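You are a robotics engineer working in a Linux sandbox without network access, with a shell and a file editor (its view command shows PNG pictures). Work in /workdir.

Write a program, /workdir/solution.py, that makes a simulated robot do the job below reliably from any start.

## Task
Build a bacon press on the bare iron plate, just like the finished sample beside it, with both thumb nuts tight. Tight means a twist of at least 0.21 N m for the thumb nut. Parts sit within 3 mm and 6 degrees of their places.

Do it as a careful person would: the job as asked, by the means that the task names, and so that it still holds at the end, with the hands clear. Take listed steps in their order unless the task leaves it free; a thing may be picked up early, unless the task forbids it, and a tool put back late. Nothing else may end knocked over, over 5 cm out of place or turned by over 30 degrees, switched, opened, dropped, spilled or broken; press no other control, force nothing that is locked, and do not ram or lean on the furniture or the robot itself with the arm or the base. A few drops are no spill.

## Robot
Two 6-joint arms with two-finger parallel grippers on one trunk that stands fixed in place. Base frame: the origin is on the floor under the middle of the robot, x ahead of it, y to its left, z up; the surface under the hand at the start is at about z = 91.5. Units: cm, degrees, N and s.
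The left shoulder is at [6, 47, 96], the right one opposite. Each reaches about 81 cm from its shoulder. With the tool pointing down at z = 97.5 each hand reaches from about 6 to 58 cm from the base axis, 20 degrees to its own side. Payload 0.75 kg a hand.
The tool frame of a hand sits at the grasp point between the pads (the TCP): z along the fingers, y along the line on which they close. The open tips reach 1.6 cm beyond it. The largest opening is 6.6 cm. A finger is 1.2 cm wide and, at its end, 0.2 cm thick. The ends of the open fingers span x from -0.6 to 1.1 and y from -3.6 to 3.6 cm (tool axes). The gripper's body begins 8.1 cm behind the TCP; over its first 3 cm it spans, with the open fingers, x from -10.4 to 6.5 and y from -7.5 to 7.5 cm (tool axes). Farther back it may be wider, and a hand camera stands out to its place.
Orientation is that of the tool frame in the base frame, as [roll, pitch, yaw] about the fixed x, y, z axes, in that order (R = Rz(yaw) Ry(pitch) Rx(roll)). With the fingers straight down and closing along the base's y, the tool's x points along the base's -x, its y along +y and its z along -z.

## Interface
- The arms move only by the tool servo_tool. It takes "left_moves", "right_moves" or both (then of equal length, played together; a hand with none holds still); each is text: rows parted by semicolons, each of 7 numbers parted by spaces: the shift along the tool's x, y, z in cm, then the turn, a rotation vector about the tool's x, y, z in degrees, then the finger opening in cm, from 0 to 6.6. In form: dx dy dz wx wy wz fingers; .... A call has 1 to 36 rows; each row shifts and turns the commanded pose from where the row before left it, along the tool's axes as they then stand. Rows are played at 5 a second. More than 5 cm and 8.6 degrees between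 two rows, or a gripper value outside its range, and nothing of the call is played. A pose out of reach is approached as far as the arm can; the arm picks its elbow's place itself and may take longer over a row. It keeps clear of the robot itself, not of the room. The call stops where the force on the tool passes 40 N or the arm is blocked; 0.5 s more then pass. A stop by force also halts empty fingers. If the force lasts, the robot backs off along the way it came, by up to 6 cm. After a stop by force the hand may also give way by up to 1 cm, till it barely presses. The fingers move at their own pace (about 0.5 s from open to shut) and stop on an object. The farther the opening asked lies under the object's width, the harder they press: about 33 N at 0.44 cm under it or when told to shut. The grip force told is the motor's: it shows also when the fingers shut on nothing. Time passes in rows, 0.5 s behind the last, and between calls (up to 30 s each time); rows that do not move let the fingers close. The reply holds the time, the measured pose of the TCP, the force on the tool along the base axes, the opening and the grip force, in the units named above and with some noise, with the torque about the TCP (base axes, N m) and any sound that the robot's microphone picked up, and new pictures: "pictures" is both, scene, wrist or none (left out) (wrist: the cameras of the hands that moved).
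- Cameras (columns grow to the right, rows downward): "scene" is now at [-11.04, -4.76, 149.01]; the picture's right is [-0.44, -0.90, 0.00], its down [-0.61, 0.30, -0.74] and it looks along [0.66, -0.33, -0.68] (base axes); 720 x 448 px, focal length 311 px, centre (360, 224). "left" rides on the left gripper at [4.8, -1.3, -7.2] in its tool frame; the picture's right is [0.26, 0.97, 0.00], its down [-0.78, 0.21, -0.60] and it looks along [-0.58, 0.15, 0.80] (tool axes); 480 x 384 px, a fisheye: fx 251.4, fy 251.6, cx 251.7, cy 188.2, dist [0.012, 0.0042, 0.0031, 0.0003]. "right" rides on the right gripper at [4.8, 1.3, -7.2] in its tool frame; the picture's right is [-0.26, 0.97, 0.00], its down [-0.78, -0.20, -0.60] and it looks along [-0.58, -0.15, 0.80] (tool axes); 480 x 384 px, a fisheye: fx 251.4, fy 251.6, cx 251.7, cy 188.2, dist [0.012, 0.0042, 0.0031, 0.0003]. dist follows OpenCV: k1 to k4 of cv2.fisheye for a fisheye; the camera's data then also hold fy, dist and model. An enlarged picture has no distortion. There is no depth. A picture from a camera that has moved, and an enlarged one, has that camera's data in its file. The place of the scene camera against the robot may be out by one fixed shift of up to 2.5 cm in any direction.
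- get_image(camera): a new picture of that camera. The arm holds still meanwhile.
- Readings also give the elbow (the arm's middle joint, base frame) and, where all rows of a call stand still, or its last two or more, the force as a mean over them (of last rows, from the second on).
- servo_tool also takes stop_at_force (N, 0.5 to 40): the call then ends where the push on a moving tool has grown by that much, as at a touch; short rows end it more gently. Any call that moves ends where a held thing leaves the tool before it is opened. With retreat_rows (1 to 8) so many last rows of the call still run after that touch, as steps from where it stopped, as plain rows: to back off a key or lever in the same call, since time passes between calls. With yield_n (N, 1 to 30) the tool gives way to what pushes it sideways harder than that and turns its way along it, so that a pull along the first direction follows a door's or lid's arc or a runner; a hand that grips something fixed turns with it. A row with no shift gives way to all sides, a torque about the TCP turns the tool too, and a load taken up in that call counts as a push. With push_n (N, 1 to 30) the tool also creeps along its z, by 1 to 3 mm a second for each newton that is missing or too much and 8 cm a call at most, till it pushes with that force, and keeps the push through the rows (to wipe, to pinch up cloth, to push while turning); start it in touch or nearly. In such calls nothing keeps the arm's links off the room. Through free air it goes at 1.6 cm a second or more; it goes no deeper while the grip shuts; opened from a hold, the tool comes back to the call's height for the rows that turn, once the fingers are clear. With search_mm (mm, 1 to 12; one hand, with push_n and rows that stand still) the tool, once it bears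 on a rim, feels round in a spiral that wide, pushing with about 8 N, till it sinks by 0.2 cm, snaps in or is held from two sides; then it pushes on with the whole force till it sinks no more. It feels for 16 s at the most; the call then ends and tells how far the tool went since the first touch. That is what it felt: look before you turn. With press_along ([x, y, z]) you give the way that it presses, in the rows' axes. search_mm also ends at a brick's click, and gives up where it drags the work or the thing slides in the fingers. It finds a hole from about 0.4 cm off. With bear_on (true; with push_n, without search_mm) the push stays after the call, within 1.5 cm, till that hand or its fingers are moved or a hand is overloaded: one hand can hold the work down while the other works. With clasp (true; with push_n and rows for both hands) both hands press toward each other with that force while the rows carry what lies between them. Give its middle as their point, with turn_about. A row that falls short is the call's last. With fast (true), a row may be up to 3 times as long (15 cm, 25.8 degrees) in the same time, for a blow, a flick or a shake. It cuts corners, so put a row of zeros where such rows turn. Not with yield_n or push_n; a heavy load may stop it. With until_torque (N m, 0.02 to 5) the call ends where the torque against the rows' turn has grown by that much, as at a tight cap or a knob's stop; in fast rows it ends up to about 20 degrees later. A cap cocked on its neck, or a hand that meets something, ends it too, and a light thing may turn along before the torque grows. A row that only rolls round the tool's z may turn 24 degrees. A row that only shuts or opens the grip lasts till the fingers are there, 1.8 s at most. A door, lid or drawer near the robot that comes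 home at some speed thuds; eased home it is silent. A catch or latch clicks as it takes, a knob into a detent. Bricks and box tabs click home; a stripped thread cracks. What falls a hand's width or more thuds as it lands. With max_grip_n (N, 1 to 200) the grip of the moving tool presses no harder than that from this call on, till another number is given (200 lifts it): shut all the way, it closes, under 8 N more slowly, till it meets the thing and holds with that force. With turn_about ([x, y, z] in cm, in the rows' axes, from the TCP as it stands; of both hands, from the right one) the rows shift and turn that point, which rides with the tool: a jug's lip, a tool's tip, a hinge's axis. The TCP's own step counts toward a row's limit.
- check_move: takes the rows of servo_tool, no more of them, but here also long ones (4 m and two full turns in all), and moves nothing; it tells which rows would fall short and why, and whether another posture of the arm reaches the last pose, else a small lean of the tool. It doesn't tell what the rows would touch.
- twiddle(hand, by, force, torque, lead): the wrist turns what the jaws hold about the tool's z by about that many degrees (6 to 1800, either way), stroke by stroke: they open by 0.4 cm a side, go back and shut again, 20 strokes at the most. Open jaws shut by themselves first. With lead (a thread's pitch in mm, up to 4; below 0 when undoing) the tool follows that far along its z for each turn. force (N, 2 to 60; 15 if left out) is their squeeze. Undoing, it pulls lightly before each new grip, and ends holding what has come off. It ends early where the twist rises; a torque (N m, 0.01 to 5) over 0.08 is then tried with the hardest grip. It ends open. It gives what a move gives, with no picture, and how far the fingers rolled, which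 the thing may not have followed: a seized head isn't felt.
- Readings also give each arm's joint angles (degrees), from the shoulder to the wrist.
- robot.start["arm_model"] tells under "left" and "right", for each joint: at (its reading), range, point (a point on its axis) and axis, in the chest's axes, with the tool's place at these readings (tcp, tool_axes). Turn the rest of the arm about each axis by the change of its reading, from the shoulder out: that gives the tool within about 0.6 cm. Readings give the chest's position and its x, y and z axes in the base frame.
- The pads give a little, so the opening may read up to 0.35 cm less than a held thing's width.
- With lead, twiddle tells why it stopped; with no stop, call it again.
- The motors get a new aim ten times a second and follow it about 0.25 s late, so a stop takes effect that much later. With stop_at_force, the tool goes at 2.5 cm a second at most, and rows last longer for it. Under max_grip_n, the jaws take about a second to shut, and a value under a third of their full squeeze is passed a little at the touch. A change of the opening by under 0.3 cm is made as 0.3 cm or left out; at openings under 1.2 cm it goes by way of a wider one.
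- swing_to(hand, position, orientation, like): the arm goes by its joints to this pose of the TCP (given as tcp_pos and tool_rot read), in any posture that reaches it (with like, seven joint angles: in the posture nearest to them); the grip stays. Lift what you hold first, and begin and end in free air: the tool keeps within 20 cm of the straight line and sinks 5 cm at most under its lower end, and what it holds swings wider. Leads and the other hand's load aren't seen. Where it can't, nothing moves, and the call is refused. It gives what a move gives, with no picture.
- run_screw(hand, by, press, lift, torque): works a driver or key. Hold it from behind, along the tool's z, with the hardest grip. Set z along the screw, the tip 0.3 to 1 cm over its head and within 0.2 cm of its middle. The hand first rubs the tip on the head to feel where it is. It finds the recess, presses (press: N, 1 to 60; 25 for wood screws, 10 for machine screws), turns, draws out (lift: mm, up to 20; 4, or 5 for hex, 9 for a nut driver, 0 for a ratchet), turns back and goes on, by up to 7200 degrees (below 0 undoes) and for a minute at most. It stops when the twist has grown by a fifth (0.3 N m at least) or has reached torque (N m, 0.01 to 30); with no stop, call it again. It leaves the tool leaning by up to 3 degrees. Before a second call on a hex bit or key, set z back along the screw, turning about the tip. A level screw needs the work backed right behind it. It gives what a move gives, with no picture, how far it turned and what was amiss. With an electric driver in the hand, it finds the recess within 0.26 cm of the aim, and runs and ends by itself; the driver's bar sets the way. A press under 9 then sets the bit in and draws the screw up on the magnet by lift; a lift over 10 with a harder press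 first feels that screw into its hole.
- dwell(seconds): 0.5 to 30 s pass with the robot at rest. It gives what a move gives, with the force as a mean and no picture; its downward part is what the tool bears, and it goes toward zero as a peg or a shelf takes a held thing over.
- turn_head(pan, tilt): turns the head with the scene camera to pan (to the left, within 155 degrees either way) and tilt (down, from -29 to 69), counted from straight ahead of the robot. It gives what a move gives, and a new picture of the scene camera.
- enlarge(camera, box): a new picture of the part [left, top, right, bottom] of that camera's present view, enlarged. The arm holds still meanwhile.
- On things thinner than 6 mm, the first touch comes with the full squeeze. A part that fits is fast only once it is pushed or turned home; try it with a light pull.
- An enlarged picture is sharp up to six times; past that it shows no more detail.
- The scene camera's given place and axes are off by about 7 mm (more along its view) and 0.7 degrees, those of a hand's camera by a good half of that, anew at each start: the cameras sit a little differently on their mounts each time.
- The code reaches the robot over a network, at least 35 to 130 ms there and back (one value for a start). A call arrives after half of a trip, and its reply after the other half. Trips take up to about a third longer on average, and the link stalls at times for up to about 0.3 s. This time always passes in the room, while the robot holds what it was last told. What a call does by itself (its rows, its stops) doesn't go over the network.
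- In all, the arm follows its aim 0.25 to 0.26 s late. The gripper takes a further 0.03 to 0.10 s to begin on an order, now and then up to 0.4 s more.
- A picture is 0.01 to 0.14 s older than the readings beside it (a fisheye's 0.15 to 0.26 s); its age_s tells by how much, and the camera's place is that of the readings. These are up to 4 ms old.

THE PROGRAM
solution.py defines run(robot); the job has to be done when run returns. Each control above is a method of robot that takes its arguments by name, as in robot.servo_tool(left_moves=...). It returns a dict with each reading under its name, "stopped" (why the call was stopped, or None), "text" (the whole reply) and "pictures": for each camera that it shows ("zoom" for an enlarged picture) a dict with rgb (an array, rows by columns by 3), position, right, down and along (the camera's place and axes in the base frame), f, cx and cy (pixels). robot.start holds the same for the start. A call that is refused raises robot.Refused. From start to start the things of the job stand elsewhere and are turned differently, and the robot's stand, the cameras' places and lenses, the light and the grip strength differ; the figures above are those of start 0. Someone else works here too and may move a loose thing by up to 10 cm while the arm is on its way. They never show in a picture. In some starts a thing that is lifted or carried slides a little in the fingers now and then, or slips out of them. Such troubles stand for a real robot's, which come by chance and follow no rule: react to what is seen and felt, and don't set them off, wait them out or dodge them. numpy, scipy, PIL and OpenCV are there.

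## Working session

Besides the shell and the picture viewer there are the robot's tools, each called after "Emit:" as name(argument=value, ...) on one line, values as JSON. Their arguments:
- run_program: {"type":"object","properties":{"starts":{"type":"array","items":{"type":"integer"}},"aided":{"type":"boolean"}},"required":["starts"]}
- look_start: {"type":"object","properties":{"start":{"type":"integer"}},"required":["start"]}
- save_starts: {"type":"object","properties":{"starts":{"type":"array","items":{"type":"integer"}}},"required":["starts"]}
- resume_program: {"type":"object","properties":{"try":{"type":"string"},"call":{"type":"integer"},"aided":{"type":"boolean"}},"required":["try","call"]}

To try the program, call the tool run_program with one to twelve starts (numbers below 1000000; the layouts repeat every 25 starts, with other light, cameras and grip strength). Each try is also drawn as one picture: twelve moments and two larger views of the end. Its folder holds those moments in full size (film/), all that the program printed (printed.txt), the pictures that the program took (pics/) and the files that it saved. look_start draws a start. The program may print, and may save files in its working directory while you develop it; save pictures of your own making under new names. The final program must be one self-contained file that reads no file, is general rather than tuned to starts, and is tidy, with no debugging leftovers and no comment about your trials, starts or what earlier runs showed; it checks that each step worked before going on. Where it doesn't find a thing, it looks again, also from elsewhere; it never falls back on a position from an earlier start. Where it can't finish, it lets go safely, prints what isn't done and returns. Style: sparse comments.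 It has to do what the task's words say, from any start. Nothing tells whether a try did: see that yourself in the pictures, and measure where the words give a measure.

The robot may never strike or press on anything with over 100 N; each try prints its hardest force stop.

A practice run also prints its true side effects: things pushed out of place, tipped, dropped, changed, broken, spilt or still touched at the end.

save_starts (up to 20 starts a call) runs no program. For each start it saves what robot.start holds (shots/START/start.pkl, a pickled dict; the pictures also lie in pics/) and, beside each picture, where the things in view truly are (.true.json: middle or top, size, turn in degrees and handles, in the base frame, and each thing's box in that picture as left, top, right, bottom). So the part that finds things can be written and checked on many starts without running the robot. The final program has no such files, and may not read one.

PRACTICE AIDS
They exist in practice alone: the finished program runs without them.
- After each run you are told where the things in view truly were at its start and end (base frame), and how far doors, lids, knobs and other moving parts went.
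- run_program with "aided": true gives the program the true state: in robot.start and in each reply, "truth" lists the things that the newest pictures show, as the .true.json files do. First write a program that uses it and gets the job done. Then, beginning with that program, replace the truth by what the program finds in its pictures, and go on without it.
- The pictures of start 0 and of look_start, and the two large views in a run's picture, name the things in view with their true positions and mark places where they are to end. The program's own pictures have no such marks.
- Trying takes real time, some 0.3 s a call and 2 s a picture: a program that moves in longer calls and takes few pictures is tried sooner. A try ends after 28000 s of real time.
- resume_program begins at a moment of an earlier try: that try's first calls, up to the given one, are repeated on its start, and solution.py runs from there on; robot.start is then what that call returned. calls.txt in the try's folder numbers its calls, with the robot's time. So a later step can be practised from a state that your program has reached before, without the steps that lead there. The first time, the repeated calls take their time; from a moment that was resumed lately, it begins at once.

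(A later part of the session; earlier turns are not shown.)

```bash
cd /workdir; cat src/e_survey.py src/f_watch.py
```

```text
# ---------------------------------------------------------------- the view from the head

WORK_LOW, WORK_HIGH = np.array([24.0, -68.0]), np.array([69.0, 38.0])
# Brightness against the table top, and the log ratios of red to green and of green to blue.
COLOURS = {'plate': (0.17, 0.05, 0.06), 'sample': (0.17, 0.05, 0.06), 'weight': (0.35, 0.02, 0.01),
           'shield': (0.41, 0.47, 0.36), 'grip': (0.33, 0.25, 0.23), 'spacer': (0.7, 0.0, 0.0),
           'ferrule': (0.5, 0.2, 0.62), 'nut': (0.46, 0.21, 0.66), 'table': (0.95, 0.0, 0.0)}


def bearings(kind):
    """The yaws at which a small part has to be tried."""
    return [0.0] if SHAPES[kind].round else np.arange(0, 360 if kind == 'lying nut' else 180, 30) * DEG


def unlikely(kind):
    """The handicap for taking a bar to stand on its edge, which looks much like lying flat."""
    return 0.07 * (kind.startswith('lying') and not SHAPES[kind].small)


def stitched(tiles, f, low, high):
    """One picture, with the table top equally bright all over, from enlarged parts of one view."""
    size = np.ceil((high - low) * f).astype(int)
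    rays = low + (lattice((0, 0), size - 1, 1).reshape(*size, 2).swapaxes(0, 1) + 0.5) / f
    total, weights = np.zeros((*size[::-1], 3), np.float32), np.full((*size[::-1], 1), 1e-6, np.float32)
    for tile in tiles:
        view = View(tile)
        U = view.centre + view.f * rays
        rgb = view.sample(view.rgb, U).astype(np.float32)
        weight = np.clip(np.minimum(U, view.size - 1 - U).min(-1, keepdims=True), 0, 30).astype(np.float32)
        shared = (weight[..., 0] > 0) & (weights[..., 0] > 1)
        gain = (total / weights)[shared].sum() / rgb[shared].sum() if shared.any() else 1.0
        total += gain * rgb * weight
        weights += weight
    rgb = total / weights
    grey = rgb.min(2)
    white = np.median(rgb[grey > 0.8 * np.percentile(grey, 90)], axis=0)
    return {'rgb': rgb * (200 / white), 'f': f, 'cx': -low[0] * f, 'cy': -low[1] * f}


class Overview(View):
    """The stitched picture of the work area, and the search for things in it."""

    def __init__(self, picture, camera):
        super().__init__(picture)
        self.camera = camera
        logs = np.log((cv2.GaussianBlur(self.rgb, (0, 0), 1.0) + 2) / 200)
        self.colour = np.dstack([np.log(np.exp(logs).mean(2)), -np.diff(logs, axis=2)])
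        self.bare = cv2.morphologyEx((self.likeness('table') > 0.3).astype(np.uint8), cv2.MORPH_OPEN, np.ones((5, 5)))
        _, labels, stats, _ = cv2.connectedComponentsWithStats(self.bare)
        top = (labels == 1 + stats[1:, cv2.CC_STAT_AREA].argmax()).astype(np.uint8)
        self.table = cv2.fillConvexPoly(np.zeros_like(top), cv2.convexHull(cv2.findNonZero(top)), 1)
        self.claimed = np.zeros(top.shape, bool)

    @property
    def unclaimed(self):
        return (self.table > 0) & ~self.claimed

    def likeness(self, kind):
        if kind not in self.maps:
            bright, red, blue = COLOURS[kind.split()[-1]]
            off = (self.colour - [np.log(bright), red, blue]) / [0.27, 0.07 + 0.1 * red, 0.07 + 0.15 * blue]
            self.maps[kind] = np.exp(-0.5 * (off ** 2).sum(2)).astype(np.float32)
        return self.maps[kind]

    def at(self, image, X):
        U = self.pixels(apply(inv(self.camera()), X))
        return self.sample(image, U.reshape(len(X), -1, 2)).reshape(U.shape[:-1]) * self.inside(U, 0)

    def on_table(self, X):
        """Whether points lie on the top; the table's front face looks the same, hence the second test."""
        return (self.at(self.table, X) > 0) & (self.at(self.table, X - 3.5 * UP) > 0)

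    def solids(self, blocks, T):
        return [apply(inv(self.camera()) @ T, block.solid) for block in blocks]

    def claim(self, shape, T):
        self.claimed |= self.cover(self.solids(shape.blocks, T), 2)

    def fit(self, kind, shape, T, sigma):
        """The sighting of a shape near the pose T, with its place in the room and its merit."""
        hidden = self.cover(self.solids(shape.stack, T)) | self.claimed
        found = Sighting(self, shape, inv(self.camera()) @ T, np.diag(sigma ** 2), lambda X, pixels: hidden[pixels])
        found.kind, found.place = kind, self.camera() @ found.T
        face = self.cover([apply(found.T, shape.solids[0])], 0) & ~hidden
        colour = self.likeness(kind)[face].mean() if face.any() else 0.0
        found.merit = found.score * min(1.0, colour / 0.35, found.seen / 0.45) - unlikely(kind)
        return found

    def find_long(self, kind, shape, level):
        """The best sighting of a bar or a plate: a patch of its colour first, then its edges."""
        cell = 1 / 3
        grid = lattice(WORK_LOW, WORK_HIGH, cell)
        grid = np.c_[grid, np.full(len(grid), level + 0.7 * shape.height)].reshape(len(np.unique(grid[:, 0])), -1, 3)
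        patch = self.at(self.likeness(kind) * self.unclaimed, grid).astype(np.float32)
        near = lattice((-12, -12), (12, 12), cell).reshape(73, 73, 2)
        yaws, answers = np.arange(0, 180, 7.5) * DEG, []
        for yaw in yaws:
            beyond = (np.abs(near @ about_z(yaw)[:2, :2]) - [shape.length / 2, max(shape.width, shape.height) / 2]).max(2)
            inner, band = beyond < 0, (beyond > 0.8) & (beyond < 2)
            answers.append(cv2.filter2D(patch, -1, inner / inner.sum() - 0.7 * band / band.sum(),
                                        borderType=cv2.BORDER_CONSTANT))
        answers, fits = np.array(answers), []
        for _ in range(1 if kind == 'plate' else 2):
            k, i, j = np.unravel_index(answers.argmax(), answers.shape)
            fits.append(self.fit(kind, shape, flat(grid[i, j], yaws[k], level), on_top(1.0, 5)))
            answers[:, np.linalg.norm(grid - grid[i, j], axis=2) < 5] = -1
        return max(fits, key=lambda fit: fit.merit)

    def specks(self):
        """Rays to small things that nothing known accounts for."""
        grey = np.float32(self.tone.min(2))
        gx, gy = (cv2.Sobel(grey, -1, *d, scale=1 / 8) * self.unclaimed for d in ((1, 0), (0, 1)))
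        size = np.sqrt(gx ** 2 + gy ** 2) + 4
        xx, xy, yy = (cv2.GaussianBlur(a * b / size ** 2, (0, 0), 10) for a, b in ((gx, gx), (gx, gy), (gy, gy)))
        corner = (xx + yy) / 2 - np.hypot((xx - yy) / 2, xy)
        v, u = np.nonzero((corner == cv2.dilate(corner, np.ones((15, 15)))) & (corner > 0.006) & self.unclaimed)
        order = np.argsort(-corner[v, u])[:25]
        return self.rays(np.c_[u, v][order]) @ self.camera()[:3, :3].T

    def find_small(self, kinds, level):
        """Sightings of small parts, the best first and none on top of another."""
        fits, eye = [], self.camera()[:3, 3]
        for ray in self.specks():
            for kind in kinds:
                shape = SHAPES[kind]
                xy = (eye + ray * (level + 0.7 * shape.height - eye[2]) / ray[2])[:2]
                if np.all((xy > WORK_LOW - 6) & (xy < WORK_HIGH + 3)):
                    doubt = on_top(0.8, 0 if shape.round else 12)
                    fits += [self.fit(kind, shape, flat(xy, yaw, level), doubt) for yaw in bearings(kind)]
        best = []
        for fit in sorted(fits, key=lambda fit: -fit.merit):
            if fit.merit > 0.42 and all(np.linalg.norm((fit.place - other.place)[:2, 3]) > 1.8 for other in best):
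                best.append(fit)
        return best


# ---------------------------------------------------------------- keeping track of things

# The stack as on the sample, from below: part, place along the plate, height of its underside.
STEPS = [('weight', 0, 1.2), ('spacer', -STUD_X, 2.4), ('spacer', STUD_X, 2.4), ('shield', 0, 5.1),
         ('ferrule', -STUD_X, 6.1), ('ferrule', STUD_X, 6.1), ('grip', 0, 7.7),
         ('nut', -STUD_X, 9.7), ('nut', STUD_X, 9.7)]
ASKEW = np.array([0, 0, 0.25, 4 * DEG, 4 * DEG, 0])  # more doubt about a propped part


def doubt(T, across, along, turn):
    """The covariance that remains for a pose T in a camera, however well its edges fit."""
    ray = T[:3, :3].T @ T[:3, 3] / np.linalg.norm(T[:3, 3])
    floor = np.diag([across ** 2] * 3 + [(turn * DEG) ** 2] * 3)
    floor[:3, :3] += along ** 2 * np.outer(ray, ray)
    return floor


class Watcher:
    """Knows where things are, from the head camera and the hand cameras."""

    def __init__(self, robot):
        self.robot, self.belief = robot, Belief()
        self.arms = self.right, self.left = [Arm(robot, side, self.belief) for side in ('right', 'left')]
        self.things = [Thing(self.belief, kind) for kind in ['plate', 'sample'] + [row[0] for row in STEPS]]
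        self.plate, self.sample = self.things[:2]
        self.mounted, self.fixed = [], [self.plate]
        self.tips = {x: Thing(self.belief, 'tip') for x in (-STUD_X, STUD_X)}
        for x, tip in self.tips.items():
            tip.put(pose((x, 0, STUD_TOP - tip.shape.height)), np.zeros(6), self.plate)
        picture = robot.turn_head(pan=-10, tilt=45)['pictures']['scene']
        self.head, self.told_head, self.overview = View(picture), camera_pose(picture), None
        self.belief.reset('scene', self.told_head, [1.6] * 3 + [0.7 * DEG] * 3)

    def standing(self, *apart):
        return [thing for thing in self.things if thing.known and thing.carrier not in self.arms and thing not in apart]

    def loose(self):
        return self.standing(self.plate, self.sample, *self.mounted)

    def stack_height(self):
        return max([SLAB] + [row[2] + SHAPES[row[0]].height for row in STEPS[:len(self.mounted)]])

    def survey(self):
        """Looks over the whole work area with the head camera."""
        X = apply(inv(self.told_head), lattice((*WORK_LOW + 2, TABLE), (*WORK_HIGH - 2, TABLE + 2), 200))
        low, high = (X[:, :2] / X[:, 2:]).min(0), (X[:, :2] / X[:, 2:]).max(0)
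        half, tiles = 0.4 * self.head.size / self.head.size[0], []
        for middle in lattice((low + half) / half, (high - half) / half, 1.85) * half:
            U = np.clip(self.head.centre + self.head.f * middle, self.head.f * half, self.head.size - self.head.f * half)
            box = [int(v) for v in np.r_[U - self.head.f * half, U + self.head.f * half]]
            tiles.append(self.robot.enlarge(camera='scene', box=box)['pictures']['zoom'])
        self.overview = Overview(stitched(tiles, 900, low, high), lambda values=None: (values or self.belief.value)['scene'])
        self.search(self.overview, [t for t in self.things if not (t.known and (t.carrier or propped(t.locate())))])

    def scan(self, arm, thing):
        """Searches a hand camera's whole view for a thing: on the table, then on the plate and the bars on it."""
        tile, eye = arm.picture((90, 50, 410, 306)), arm.camera()[:3, 3]
        corners = View(tile).rays([(0, 0), tile['rgb'].shape[1::-1]])[:, :2]
        view = Overview(stitched([tile], 15 * (eye[2] - TABLE), *corners), arm.camera)
        near = self.plate.known and thing.doubtful and np.linalg.norm(self.plate.xy - eye[:2]) < 20
        floors = [floor for floor in [self.plate] + self.mounted if near and not floor.shape.small]
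        for k, level in enumerate([0] + [floor.top for floor in floors]):
            view.claimed = view.cover(self.finger_solids(arm), 5)
            for other in self.standing(*floors[:k]):
                view.claim(other.shape, other.locate())
            if not thing.known:
                self.search(view, [thing], TABLE + level)

    def search(self, view, things, level=TABLE):
        """Finds things again where they were, or else anywhere in the view."""
        shapes, missing = {**SHAPES, 'plate': plate(self.stack_height())}, list(things)

        def accept(thing, found):
            thing.kind = found.kind
            thing.put(found.place, on_top(10, 30))
            self.belief.update(lambda values: inv(view.camera(values)) @ thing.locate(values), found,
                               doubt(found.T, 0.15, 1.0, 1.0))
            view.claim(shapes[thing.kind], thing.locate())
            missing.remove(thing)

        for thing in sorted((t for t in things if t.known), key=lambda t: t.xy[0]):
            found = view.fit(thing.kind, shapes[thing.kind], thing.locate(), on_top(0.4, 2))
            if found.merit > 0.38:
                accept(thing, found)
        for thing in [t for t in missing if not t.shape.small]:
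            found = max((view.find_long(kind, shapes[kind], level) for kind in thing.kinds), key=lambda fit: fit.merit)
            if thing.known and found.place[:3, 0] @ thing.locate()[:3, 0] < 0:
                found = view.fit(found.kind, shapes[found.kind], found.place @ HALF_TURN, on_top(0.4, 2))
            if found.merit > 0.38:
                accept(thing, found)
        for _ in range(2):
            kinds = sorted({kind for thing in missing if thing.shape.small for kind in thing.kinds})
            for found in view.find_small(kinds, level) if kinds else []:
                alike = [thing for thing in missing if found.kind in thing.kinds]
                if alike:
                    accept(min(alike, key=lambda t: np.linalg.norm(t.xy - found.place[:2, 3]) if t.known else 0), found)

    def lose(self, thing):
        thing.known, thing.doubtful, thing.carrier = False, True, None
        self.mounted = [part for part in self.mounted if part is not thing]

    def finger_solids(self, arm):
        return [apply(inv(self.belief.value[arm.mount]), finger_solid(sign, arm.width)) for sign in (-1, 1)]

    def screen(self, arm, view, thing, margin=0.0143):
        """A test for which points of a thing the hand or other things hide from the hand camera."""
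        camera, others = arm.camera(), self.standing(thing, thing.carrier)
        solids = self.finger_solids(arm)
        if arm.held not in (None, thing):
            solids.append(apply(inv(camera) @ arm.held.locate(), arm.held.shape.blocks[0].solid))
        mask = view.cover(solids, int(view.f * margin))

        def hidden(X, pixels):
            shares = np.maximum(1 - np.arange(0.5, 14, 0.5) / np.linalg.norm(X, axis=1, keepdims=True), 0)
            rays = apply(camera, X[:, None] * shares[..., None])
            return np.any([mask[pixels]] + [other.distance(rays).min(1) < 0.1 for other in others], axis=0)
        return hidden

    def expect(self, arm, thing):
        def model(values):
            return inv(arm.camera(values)) @ thing.locate(values)
        T, J = self.belief.predict(model)
        return model, T, 1.5 ** 2 * J @ self.belief.P @ J.T

    def sight(self, arm, view, thing, least=0.4):
        """Fits a thing in a hand camera's view, and takes that in if the fit is good. Returns its score then."""
        model, T, cov = self.expect(arm, thing)
        distance = np.linalg.norm(T[:3, 3])
        floor = doubt(T, 0.003 * distance, 0.04 * distance / min(thing.shape.length, 6), 2.0 if thing.shape.small else 0.3)
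        found = Sighting(view, thing.shape, T, cov + floor, self.screen(arm, view, thing))
        good = found.score > (least - 0.07 * (thing.kind != thing.name) if found.seen > 0.17 else 0.8)
        if good:
            self.belief.update(model, found, floor)
        return found.score * good

    def picture_of(self, arm, thing):
        """The hand camera's view, enlarged round the thing if that is small."""
        if not thing.shape.small:
            return View(arm.picture())
        _, T, cov = self.expect(arm, thing)
        U = arm.lens.pixels(apply(T, thing.shape.blocks[0].solid))
        margin = 8 + 2.5 * arm.lens.f * np.sqrt(np.trace(cov[:3, :3])) / np.linalg.norm(T[:3, 3])
        half = np.clip(np.ptp(U, axis=0).max() / 2 + margin, 90 if thing.name == 'nut' else 50, 130)
        middle = np.clip(U.mean(0), half, arm.lens.size - half)
        return View(arm.picture(np.r_[middle - half, middle + half]))

    def look(self, arm, thing):
        """Takes a picture of a thing and tells whether it is where it should be."""
        return self.sight(arm, self.picture_of(arm, thing), thing)

    def restings(self, part, shape, W):
        """Poses in which a shape can rest at the place W on the table: there, or on ever higher things."""
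        half = np.array([shape.length, shape.width, 0]) / 2
        X = lattice(-half, half, 0.4)
        X = X[shape.blocks[0].distance(X) < 0.05]
        heights, poses = np.zeros(len(X)), [W]
        for other in sorted(self.standing(part, self.sample), key=lambda other: other.top):
            under = other.shape.blocks[0].distance(apply(inv(other.locate()) @ W, X) * [1, 1, 0]) < 0.5
            if under.any():
                heights[under] = other.top
                z, a, b = linprog([1, 0, 0], -np.c_[np.ones(len(X)), X[:, :2]], -heights, bounds=(None, None)).x
                poses += [W @ pose(z * UP, rot([b, -a, 0]))] * int(np.hypot(a, b) < 0.7)
        return poses

    def identify(self, arm, part):
        """Sees which way up a part lies and on what, and tells whether it is there at all."""
        view, camera = self.picture_of(arm, part), arm.camera()
        hidden = self.screen(arm, view, part)

        def fits(kind, xy, yaw):
            shape = SHAPES[kind]
            for W in self.restings(part, shape, flat(xy, yaw)):
                T, sigma = inv(camera) @ W, on_top(0.8 if shape.small else 1.1, 0 if shape.round else 12)
                found = Sighting(view, shape, T, np.diag((sigma + ASKEW * propped(W)) ** 2) + doubt(T, 0.1, 0.3, 1.0), hidden)
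                place = camera @ found.T
                place = place if propped(W) else flat(place[:2, 3], yaw_of(place))
                gap = min(other.distance(apply(place, shape.foot)).min() for other in self.standing(part))
                handicap = unlikely(kind) + 0.04 * propped(W) - 0.3 * min(0, gap + 0.4)
                yield handicap - found.score * min(1.0, found.seen / 0.5), kind, place

        yaws = bearings if part.shape.small else lambda kind: [yaw_of(part.locate())]
        firsts = [cheapest(fit for yaw in yaws(kind) for fit in fits(kind, part.xy, yaw)) for kind in part.kinds]
        _, part.kind, W = cheapest(firsts + [fit for _, kind, W in firsts for fit in fits(kind, W[:2, 3], yaw_of(W))])
        part.put(W, on_top(0.5, 4) + ASKEW * propped(W))
        return self.sight(arm, view, part)

    def in_sight(self, arm, thing):
        T = inv(arm.camera()) @ thing.locate()
        return contour(arm.lens, thing.shape, T, self.screen(arm, arm.lens, thing))[3] > 0.6

    def viewpoints(self, arm, T, studs):
        """Poses beside T from which the hand camera would tell most about the tips of the studs, the best first."""
        q, views = arm.q, []
        for shift in lattice((-3, -9, 0), (6, 9, 0), 3):
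            P = shifted(T, about_z(heading(T[:3, 0])) @ shift)
            if arm.reaches(P, 10, arm.laden) or not shift.any():
                arm.q = arm.joints_for(P)
                hidden = self.screen(arm, arm.lens, self.plate, 0.03)
                U, N, J, seen = contour(arm.lens, self.plate.shape, inv(arm.camera()) @ self.plate.locate(), hidden)
                A = np.einsum('ni,nij->nj', N, J)
                views.append((0.005 * np.linalg.norm(shift) + 3 * max(0, 0.21 - seen), P, 240 * A.T @ A / max(len(U), 60)))
        arm.q = q
        tips = np.vstack([np.c_[np.eye(3), -np.cross(np.eye(3), [x, 0, STUD_TOP])][:2] for x in studs])
        known = np.diag(np.array([0.5, 0.5, 0.3, 0.5 * DEG, 0.5 * DEG, 1 * DEG]) ** -2)
        while views:
            best = np.argmin([cost + np.sqrt(np.trace(tips @ np.linalg.inv(known + H) @ tips.T)) for cost, _, H in views])
            _, P, H = views.pop(best)
            known = known + H
            yield P

    def look_around(self, arm):
        """Learns the arm's errors from all that its camera shows, and tells whether that was convincing.

        While the errors are large, a bar may be taken for its neighbour; so each is tried as the first."""
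        view, eye, belief = View(arm.picture()), arm.camera()[:2, 3], self.belief
        near = [thing for thing in self.standing(self.sample) if np.linalg.norm(thing.xy - eye) < 42 and not thing.doubtful]
        near.sort(key=lambda thing: (thing.shape.small, np.linalg.norm(thing.xy - eye)))

        def score(thing):
            middle = arm.lens.pixels(apply(inv(arm.camera()), thing.locate()[:3, 3]))
            return view.inside(middle, 35) and self.sight(arm, view, thing, 0.5)

        outcomes = [(0.62, belief.value, belief.P)]
        for first in (thing for thing in near if not thing.shape.small):
            _, belief.value, belief.P = outcomes[0]
            total = score(first)
            total += sum(score(thing) for thing in near if total and thing is not first)
            outcomes.append((total, belief.value, belief.P))
        total, belief.value, belief.P = max(outcomes, key=lambda outcome: outcome[0])
        return total > outcomes[0][0]

    def look_at_fingers(self, arm):
        def model(values):
            return inv(values[arm.mount])
        T, J = self.belief.predict(model)
        found = Sighting(View(arm.picture()), finger_edges(arm.width), T, 1.5 ** 2 * J @ self.belief.P @ J.T)
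        if found.score > 0.55:
            self.belief.update(model, found, doubt(T, 0.05, 0.12, 0.6))
        return found.score > 0.55
```

```bash
cd /workdir; cat src/g_plan.py
```

```text
# ---------------------------------------------------------------- planning

# Height of the finger tips over a part's underside, and how far up the pads its middle lies.
HOLDS = {'weight': (0.25, 0.45), 'shield': (0.2, 0.4), 'grip': (0.45, 0.6), 'spacer': (1.2, 0.8),
         'ferrule': (0.4, 0.6), 'nut': (0.5, 0.5), 'plate': (1.2, 0.8),
         'lying spacer': (0.25, 0.5), 'lying ferrule': (0.3, 0.5), 'lying nut': (0.5, 0.55),
         'upturned nut': (0.2, 0.4), 'lying grip': (1.2, 0.6), 'lying weight': (3.4, 0.7), 'lying shield': (2.0, 0.6)}
# Turning a toppled part over: what it becomes, the hand's lean as it takes it, and its lean and tilt as it lets go.
RIGHTING = {'lying spacer': ('spacer', 50, -36, 0), 'lying ferrule': ('ferrule', 42, -28, 0),
            'lying nut': ('nut', 45, -30, 0), 'upturned nut': ('lying nut', 50, -38, 0),
            'lying grip': ('grip', 0, 0, 44), 'lying weight': ('weight', 0, 0, 30), 'lying shield': ('shield', 0, 0, 33)}
LEANS = np.array([0, 15, -15, 30, 45]) * DEG
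TILTS = {'weight': [5], 'shield': [6], 'grip': [15, 27]}
CARRY, HOVER, CRUISE = 2.4, STUD_TOP + 1.3, 17.0
STATION = 33.0, 47.5  # distances from the shoulder at which a stud can be worked on from straight above

Grasp = namedtuple('Grasp', 'cost arm yaw lean tilt')


def holding(kind, W, yaw, lean, tilt=0.0):
    """The tool's pose when it holds a part that stands at W."""
    tip, depth = HOLDS[kind]
    R, pad = facing(yaw, lean, tilt), 0.1 if kind == 'nut' and not lean else 0.35
    rise = tip + depth * np.cos(lean) + 0.55 * abs(np.sin(lean)) + 0.45 * SHAPES[kind].width * abs(np.sin(tilt))
    return pose(W[:3, 3], rot(np.cross(UP, W[:3, 2]))) @ pose(UP * rise - R @ [pad, 0, FINGER_TIP - depth], R)


def eased(W):
    """The pose at which clearances are judged for a part at W: if it is propped, the hand may graze its prop."""
    return shifted(W, 0.8 * propped(W) * UP)


def backed(T, kind):
    return T @ pose((0, 0, -9 if kind == 'plate' else -SHAPES[kind].height - 2.2))


def opening_for(kind):
    return 4.0 if kind == 'plate' else min(6.6, SHAPES[kind].width + 1.6)


def line(A, B, count):
    return [A @ step(between(A, B) * t) for t in np.linspace(0, 1, count)]


class Planner(Watcher):
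    """Chooses grasps, free places and the plate's way, by reach and by clearance."""

    def room(self, poses, opening, load=None, apart=()):
        """The least gap between things and the hand, or a load given as points in the tool frame."""
        cloud = np.vstack([GRIPPER_BODY, finger_cloud(opening)] + ([] if load is None else [load]))
        X = np.array([apply(T, cloud) for T in poses])
        bulk = np.broadcast_to(0.6 * (np.arange(len(cloud)) < len(GRIPPER_BODY)), X.shape[:2])
        low = X[..., 2] < TABLE + 15
        gaps = [thing.distance(X[low]) - bulk[low] for thing in self.standing(*apart)]
        return min(np.min(gaps, initial=3.0), X[bulk > 0][:, 2].min() - TABLE - 0.6)

    def descent(self, arm, T, laden=False):
        return [arm.locate(q=q) for q in arm.pace(arm.joints_for(arm.raised(T, CRUISE, laden)), arm.joints_for(T), 2.0)]

    def low_way(self, arm, goal):
        """Joint positions that carry the held part to the goal just clear of things, so that it cannot fall far."""
        load = apply(self.belief.value[arm.held], np.vstack([arm.held.shape.foot, arm.held.shape.blocks[0].solid]))
        poses = [arm.locate(q=q) for q in [arm.q] + arm.pace(arm.q, arm.joints_for(goal), 2.0)]
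        lows = [shifted(T, (TABLE + CARRY - apply(T, load)[:, 2].min()) * UP) for T in poses]
        levels = np.array([next((level for level in np.arange(T[2, 3] - TABLE, CRUISE)
                                 if self.room([arm.raised(T, level)], arm.width, load) > 1.7), CRUISE) for T in lows])
        apart = np.abs(np.subtract.outer(*[np.arange(len(poses))] * 2))
        ends = [T[2, 3] - TABLE - 3.5 * apart[i] for i, T in ((0, poses[0]), (-1, goal))]
        levels = np.max([*ends, *(levels[:, None] - 3.5 * np.maximum(apart - 1, 0))], axis=0)
        return [arm.joints_for(arm.raised(T, level)) for T, level in zip(lows, levels)]

    def high_way(self, arm, goal, stride):
        start, end = (arm.joints_for(arm.raised(T, CRUISE)) for T in (arm.locate(), goal))
        return [start] + [arm.joints_for(arm.raised(arm.locate(q=q), CRUISE)) for q in arm.pace(start, end, stride)]

    def supported(self, feet, before):
        """Whether a part that is slid from one footprint to another stays well on the table."""
        inside = [self.overview.on_table(X * [1, 1, 0] + [-1.5, 0, TABLE]).mean() for X in (feet, before)]
        return inside[0] >= inside[1]

    def haul(self, arm, weight, W, T):
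        """(clearance, pose) for sliding the weight between T and a place where the arm is strong enough to bear it."""
        inward, ways = arm.joints_for(T)[0] + np.pi, []
        lengthwise = wrap(yaw_of(W) - inward, np.pi)
        for turn in np.clip(lengthwise, -1, 1) * np.array([0, 0.5, 1]):
            ends = (shifted(T, np.r_[d * unit(inward + turn), 0]) for d in np.arange(0, 20, 0.25))
            end = next((end for end in ends if arm.leverage(end) < LEVERAGE), None)
            load = apply(inv(T) @ W, weight.shape.foot)
            if end is not None and arm.reaches(end) and self.supported(apply(end, load), apply(T, load)):
                ways.append((self.room(line(T, end, 6) + self.descent(arm, end, True), weight.shape.width, load, [weight]), end))
        return max(ways, key=lambda way: min(way[0], 1.5), default=(-1.0, T))

    def room_to_grip(self, arm, thing, W, yaw, lean, tilt):
        """The clearance for the open hand to get round a thing at W; negative if that cannot be done."""
        apart = () if thing is self.plate else (thing,)
        T = holding(thing.kind, eased(W) if apart else W, yaw, lean, tilt)
        back = backed(T, thing.kind)
        if not (arm.reaches(T, 5, thing.name == 'weight') and arm.reaches(back, 5)):
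            return -1.0
        return self.room(line(T, back, 5) + self.descent(arm, back), opening_for(thing.kind), apart=apart)

    def room_to_hold(self, arm, thing, W, *angles):
        """The same for also coming or going with it."""
        gap = self.room_to_grip(arm, thing, W, *angles)
        if gap < 0 or thing is self.plate:
            return gap
        slack, W = 0.8 * propped(W), eased(W)
        T = holding(thing.kind, W, *angles)
        if thing.name == 'weight':
            return min(gap, slack + self.haul(arm, thing, W, T)[0])
        load = apply(inv(T) @ W, thing.shape.foot)
        return min(gap, slack + self.room(self.descent(arm, T), thing.shape.width, load, [thing]))

    def room_to_right(self, arm, part, W, yaw, lean, tilt):
        """The end that points away from the hand is turned down; of a nut, that has to be the collar."""
        wrong = part.kind == 'lying nut' and np.cos(yaw - yaw_of(W)) < 0
        return -1.0 if wrong else self.room_to_hold(arm, part, W, yaw, lean, tilt)

    def grasp(self, arm, thing, W, lean, tilt=0.0, clearance=None):
        """The grasp at this lean with much clearance and little roll, or None."""
        outward, options = arm.outward(W[:2, 3]), []
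        turns = np.arange(-150, 151, 15) * DEG
        if not thing.shape.round and thing is not self.plate:
            turns = wrap(yaw_of(W) - outward + np.array([0, np.pi]))
        for turn in sorted(turns, key=abs):
            angles = outward + turn, lean, -tilt if turn > 0 else tilt
            gap = (clearance or self.room_to_hold)(arm, thing, W, *angles)
            if gap > 0.25:
                cost = 2 * max(0, 1.5 - gap) + 0.3 * abs(turn) + 5 * abs(lean) + 3 * bool(tilt) + 6 * abs(tilt)
                if thing.name == 'weight':
                    cost += 0.15 * max(0, arm.leverage(holding(thing.kind, W, *angles)) - LEVERAGE)
                options.append(Grasp(cost, arm, *angles))
            if gap > 1.5:
                break
        return cheapest(options)

    def righting_grasp(self, arm, part, W):
        return self.grasp(arm, part, W, RIGHTING[part.kind][1] * DEG, clearance=self.room_to_right)

    def on_stud(self, x, height):
        return self.plate.locate() @ pose((x, 0, height))

    def room_to_mount(self, arm, part, W, yaw, lean, tilt):
        heights = np.linspace(max(W[2, 3], TABLE + 3.4), TABLE + HOVER, 5)
        poses = [holding(part.kind, flat(W[:2, 3], z=z), yaw, lean, tilt) for z in heights]
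        reached = all(arm.reaches(T, 1, part.kind == 'weight') for T in poses)
        return self.room(poses, opening_for(part.kind), apart=[part] + self.mounted) if reached else -1.0

    def plan_mount(self, part, x, seat):
        """(cost, part, grasp, grasp on the stud) if the right arm can take the part and mount it in one go."""
        plans = []
        for lean in LEANS[:1 if part.kind == 'nut' else 3]:
            take = self.grasp(self.right, part, part.locate(), lean)
            leave = take and self.grasp(self.right, part, self.on_stud(x, seat), lean, clearance=self.room_to_mount)
            plans.append(leave and (take.cost + leave.cost, part, take, leave))
        return cheapest(plans)

    def spots(self, part, lane):
        """Free places on the table as (cost, pose); the cheap ones are in easy reach of the right arm."""
        grid, spots = lattice(WORK_LOW, WORK_HIGH - [9, 0], 2.0), []
        far = self.right.radius(grid)
        away = np.linalg.norm(grid - part.xy, axis=1)
        cost = 0.5 * np.maximum(far - 49, 0) + np.maximum(36 - far, 0) + 0.08 * away
        cost += 0.2 * np.clip(grid[:, 1] + 32, 0, 20)
        origins = np.c_[grid, np.full(len(grid), TABLE)][:, None]
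        for yaw in [0] if part.shape.round else np.arange(0, 180, 22.5) * DEG:
            X = origins + part.shape.foot @ about_z(yaw).T
            gaps = [thing.distance(X) - 1.5 * (thing.shape.width > 9) for thing in self.standing(part)]
            gaps += [self.plate.shape.blocks[0].distance(apply(inv(P), X)) - 2 for P in lane]
            gap = np.min(gaps, axis=(0, 2))
            free = (gap > 1.8) & (away > 3) & self.overview.on_table(X - [2, 0, 0]).all(1)
            free &= self.overview.at(self.overview.bare, X).mean(1) > 0.8
            spots += [(cost[i] + 1.5 * max(0, 4.5 - gap[i]), flat(grid[i], yaw)) for i in np.nonzero(free)[0]]
        return sorted(spots, key=lambda spot: spot[0])

    def later_cost(self, part, W):
        """What it will cost the right arm to fetch the part from W."""
        if part.kind in RIGHTING:
            grasps = [self.righting_grasp(self.right, part, T) for T in (W, W @ HALF_TURN)]
            return max(grasp.cost if grasp else 20.0 for grasp in grasps)
        for k, lean in enumerate(LEANS):
            grasp = self.grasp(self.right, part, W, lean)
            if grasp:
                return grasp.cost + 3 * (k > (0 if part.kind == 'nut' else 2))
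        return 20.0

    def plan_spot(self, arm, part, spots, lean, tilt=0.0):
        """(cost, pose, grasp) of the best of the spots at which the arm can leave the part, or None."""
        best, tries = None, 200 if part.kind in RIGHTING else 25
        for cost, W in spots:
            if best and (cost + 5 * abs(lean) + 1 > best[0] or tries < 0):
                break
            leave = arm.radius(W[:2, 3]) < 58 + 22 * abs(lean) and self.grasp(arm, part, W, lean, tilt)
            if leave:
                best, tries = cheapest([best, (cost + leave.cost + self.later_cost(part, W), W, leave)]), tries - 1
        return best

    def takes(self, part):
        """The ways in which either hand can take a part from where it is."""
        for arm in self.arms:
            for lean in LEANS:
                grasps = (self.grasp(arm, part, part.locate(), lean, tilt * DEG) for tilt in [0] + TILTS.get(part.kind, []))
                yield from islice(filter(None, grasps), 1)

    def shut_in(self, P):
        """The loose parts that no hand could take with the plate at P."""
        values = self.belief.value
        present, values[self.plate] = values[self.plate], P
        parts = [part for part in self.loose() if not any(self.takes(part))]
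        values[self.plate] = present
        return parts

    def plan_relay(self, part, lane):
        """(cost, grasp, spot, grasp there) for moving a part to a better place, or None."""
        spots, plans = self.spots(part, lane), []
        for take in self.takes(part):
            best = cheapest(plans)
            if spots and not (best and best[0] < take.cost + spots[0][0] + 5 * abs(take.lean) + 1):
                leave = self.plan_spot(take.arm, part, spots, take.lean)
                plans.append(leave and (take.cost + leave[0], take, *leave[1:]))
        return cheapest(plans)

    def plan_righting(self, part, lane):
        """The same for turning a toppled part over on the way."""
        takes = [take for arm in self.arms for take in [self.righting_grasp(arm, part, part.locate())] if take]
        toppled_kind, (part.kind, _, lean, tilt) = part.kind, RIGHTING[part.kind]
        spots = self.spots(part, lane)
        leaves = [self.plan_spot(take.arm, part, spots, lean * DEG, tilt * DEG) for take in takes]
        part.kind = toppled_kind
        return cheapest(leave and (take.cost + leave[0], take, *leave[1:]) for take, leave in zip(takes, leaves))

    def outlets(self, part):
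        """(cost, shift) for sliding a bar to a free place without meeting anything, the cheapest first."""
        W, others = part.locate(), self.standing(part)
        feet, shifts = apply(W, part.shape.foot), lattice((-20, -20, 0), (20, 20, 0), 2.0)
        posts = np.vstack([self.on_stud(x, 0)[:3, 3] for x in (-STUD_X, STUD_X)] + [
            apply(other.locate(), other.shape.foot) for other in others if TABLE + other.top > feet[:, 2].max() + 0.5])
        ends = (feet + shifts[:, None]) * [1, 1, 0] + TABLE * UP
        gap = np.min([other.distance(ends) for other in others], axis=(0, 2))
        length = np.linalg.norm(shifts, axis=1)
        cost = 0.2 * length + 0.3 * np.maximum(self.right.radius(ends[:, -1]) - 48, 0) + np.maximum(5 - gap, 0)
        free = (gap > 2.5) & (length > 3) & self.overview.on_table(ends - [2, 0, 0]).all(1)
        for i in sorted(np.nonzero(free)[0], key=cost.item):
            passing = posts - np.linspace(0, 1, 30)[:, None, None] * shifts[i]
            gaps = part.shape.blocks[0].distance(apply(inv(W), passing) * [1, 1, 0])
            if np.all(gaps.min(0) > np.minimum(0.7, gaps[0] - 0.15)):
                yield cost[i], shifts[i]

    def plan_drag(self, part):
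        """(cost, grasp, its place along the bar, shift) for drawing a hemmed-in bar out by one end, or None."""
        outlets, plans = list(islice(self.outlets(part), 25)), []
        for arm, lean, x in product(self.arms, LEANS, (-5.5, -3.0, 3.0, 5.5)):
            W = part.locate() @ pose((x, 0, 0))
            grasp = self.grasp(arm, part, W, lean, clearance=self.room_to_grip)
            for cost, shift in outlets if grasp else ():
                T = holding(part.kind, eased(W), *grasp[2:])
                if (self.room_to_grip(arm, part, flat(W[:3, 3] + shift), *grasp[2:]) > 0.25
                        and self.room(line(T, shifted(T, shift), 20), part.shape.width, apart=[part]) > 0.25):
                    plans.append((grasp.cost + cost, grasp, x, shift))
                    break
        return cheapest(plans)

    def off_station(self, P):
        """By how much the studs of the plate at P lie outside the station; negative inside."""
        far = self.right.radius(apply(P, [[-STUD_X, 0, 0], [STUD_X, 0, 0]]))
        return max(STATION[0] - far.min(), far.max() - STATION[1])

    def sweep(self, x, shift):
        """Poses that the plate may take when it is pulled by a stud, keeping its bearing or trailing behind."""
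        P, stud, poses = self.plate.locate(), self.on_stud(x, 0)[:3, 3], []
        slant = wrap(heading(P[:3, 3] - stud) - heading(-shift))
        for t in np.linspace(0, 1, int(np.linalg.norm(shift) / 3) + 2)[1:]:
            turn = 2 * np.arctan(np.tan(slant / 2) * np.exp(-t * np.linalg.norm(shift) / 12)) - slant
            poses += [pose(stud + t * shift, about_z(a)) @ pose(-stud) @ P for a in (0, turn)]
        return poses

    def lanes(self, studs, shunned):
        """Ways to pull the plate into the station and away from the shunned parts, the best first.

        Each is (stud, shift, swept poses, parts in the way)."""
        others, slab, lanes = self.standing(self.plate, *self.mounted), self.plate.shape.blocks[0], []
        feet = np.vstack([apply(thing.locate(), thing.shape.foot) for thing in others])
        owners = np.repeat(np.arange(len(others)), [len(thing.shape.foot) for thing in others])
        grid, avoided = lattice(WORK_LOW, WORK_HIGH, 1.5), np.array([others[i] in shunned for i in owners])
        for goal in grid[np.abs(self.right.radius(grid) - np.mean(STATION)) < 6]:
            for x in studs:
                shift = np.r_[goal - self.on_stud(x, 0)[:2, 3], 0]
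                poses = self.sweep(x, shift)
                rim = np.array([apply(P, self.plate.shape.foot) - [1.5, 0, 0] for P in poses[-2:]])
                off = max(0, *(self.off_station(P) + 1 for P in poses[-2:])) * (0.1 if shunned else 1)
                if off > 4 or np.linalg.norm(shift) < 1.5 or not self.overview.on_table(rim).all():
                    continue
                gaps = np.array([slab.distance(apply(inv(P), feet)) for P in poses])
                before = slab.distance(apply(inv(self.plate.locate()), feet))
                close = (gaps.min(0) < np.minimum(2.0, before - 0.3)) | (gaps[-2:].min(0) < np.minimum(3.0, before - 0.3))
                blocking = [others[i] for i in np.unique(owners[close])]
                if all(thing.kind != 'sample' for thing in blocking):
                    cost = np.linalg.norm(shift) + 7 * len(blocking) + 20 * off + 0.5 * max(0, poses[-1][1, 3] + 24)
                    cost += 5 * (7 - gaps[-2:, avoided].min(1, initial=7).mean())
                    lanes.append((cost, x, shift, poses, blocking))
        return [lane[1:] for lane in sorted(lanes, key=lambda lane: lane[0])]

    def plan_pull(self, W, grasps, shift):
        """(cost, grasp, shift) for as much of the shift as one hold on the stud at W allows, or None."""
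        shifts, plans = np.linspace(0, min(1, 18 / np.linalg.norm(shift)), 6)[1:, None] * shift, []
        for grasp in grasps:
            T = holding('plate', W, grasp.yaw, grasp.lean)
            done = np.cumprod([grasp.arm.reaches(P, 3) and grasp.arm.reaches(backed(P, 'plate'))
                               and self.room([P], 4.0, apart=[self.plate] + self.mounted) > 0.8
                               for P in (shifted(T, d) for d in shifts)]).sum()
            plans.append(done > 1 and (grasp.cost + 2 * (grasp.arm is self.left) - 2 * done, grasp, shifts[done - 1]))
        return cheapest(plans)
```

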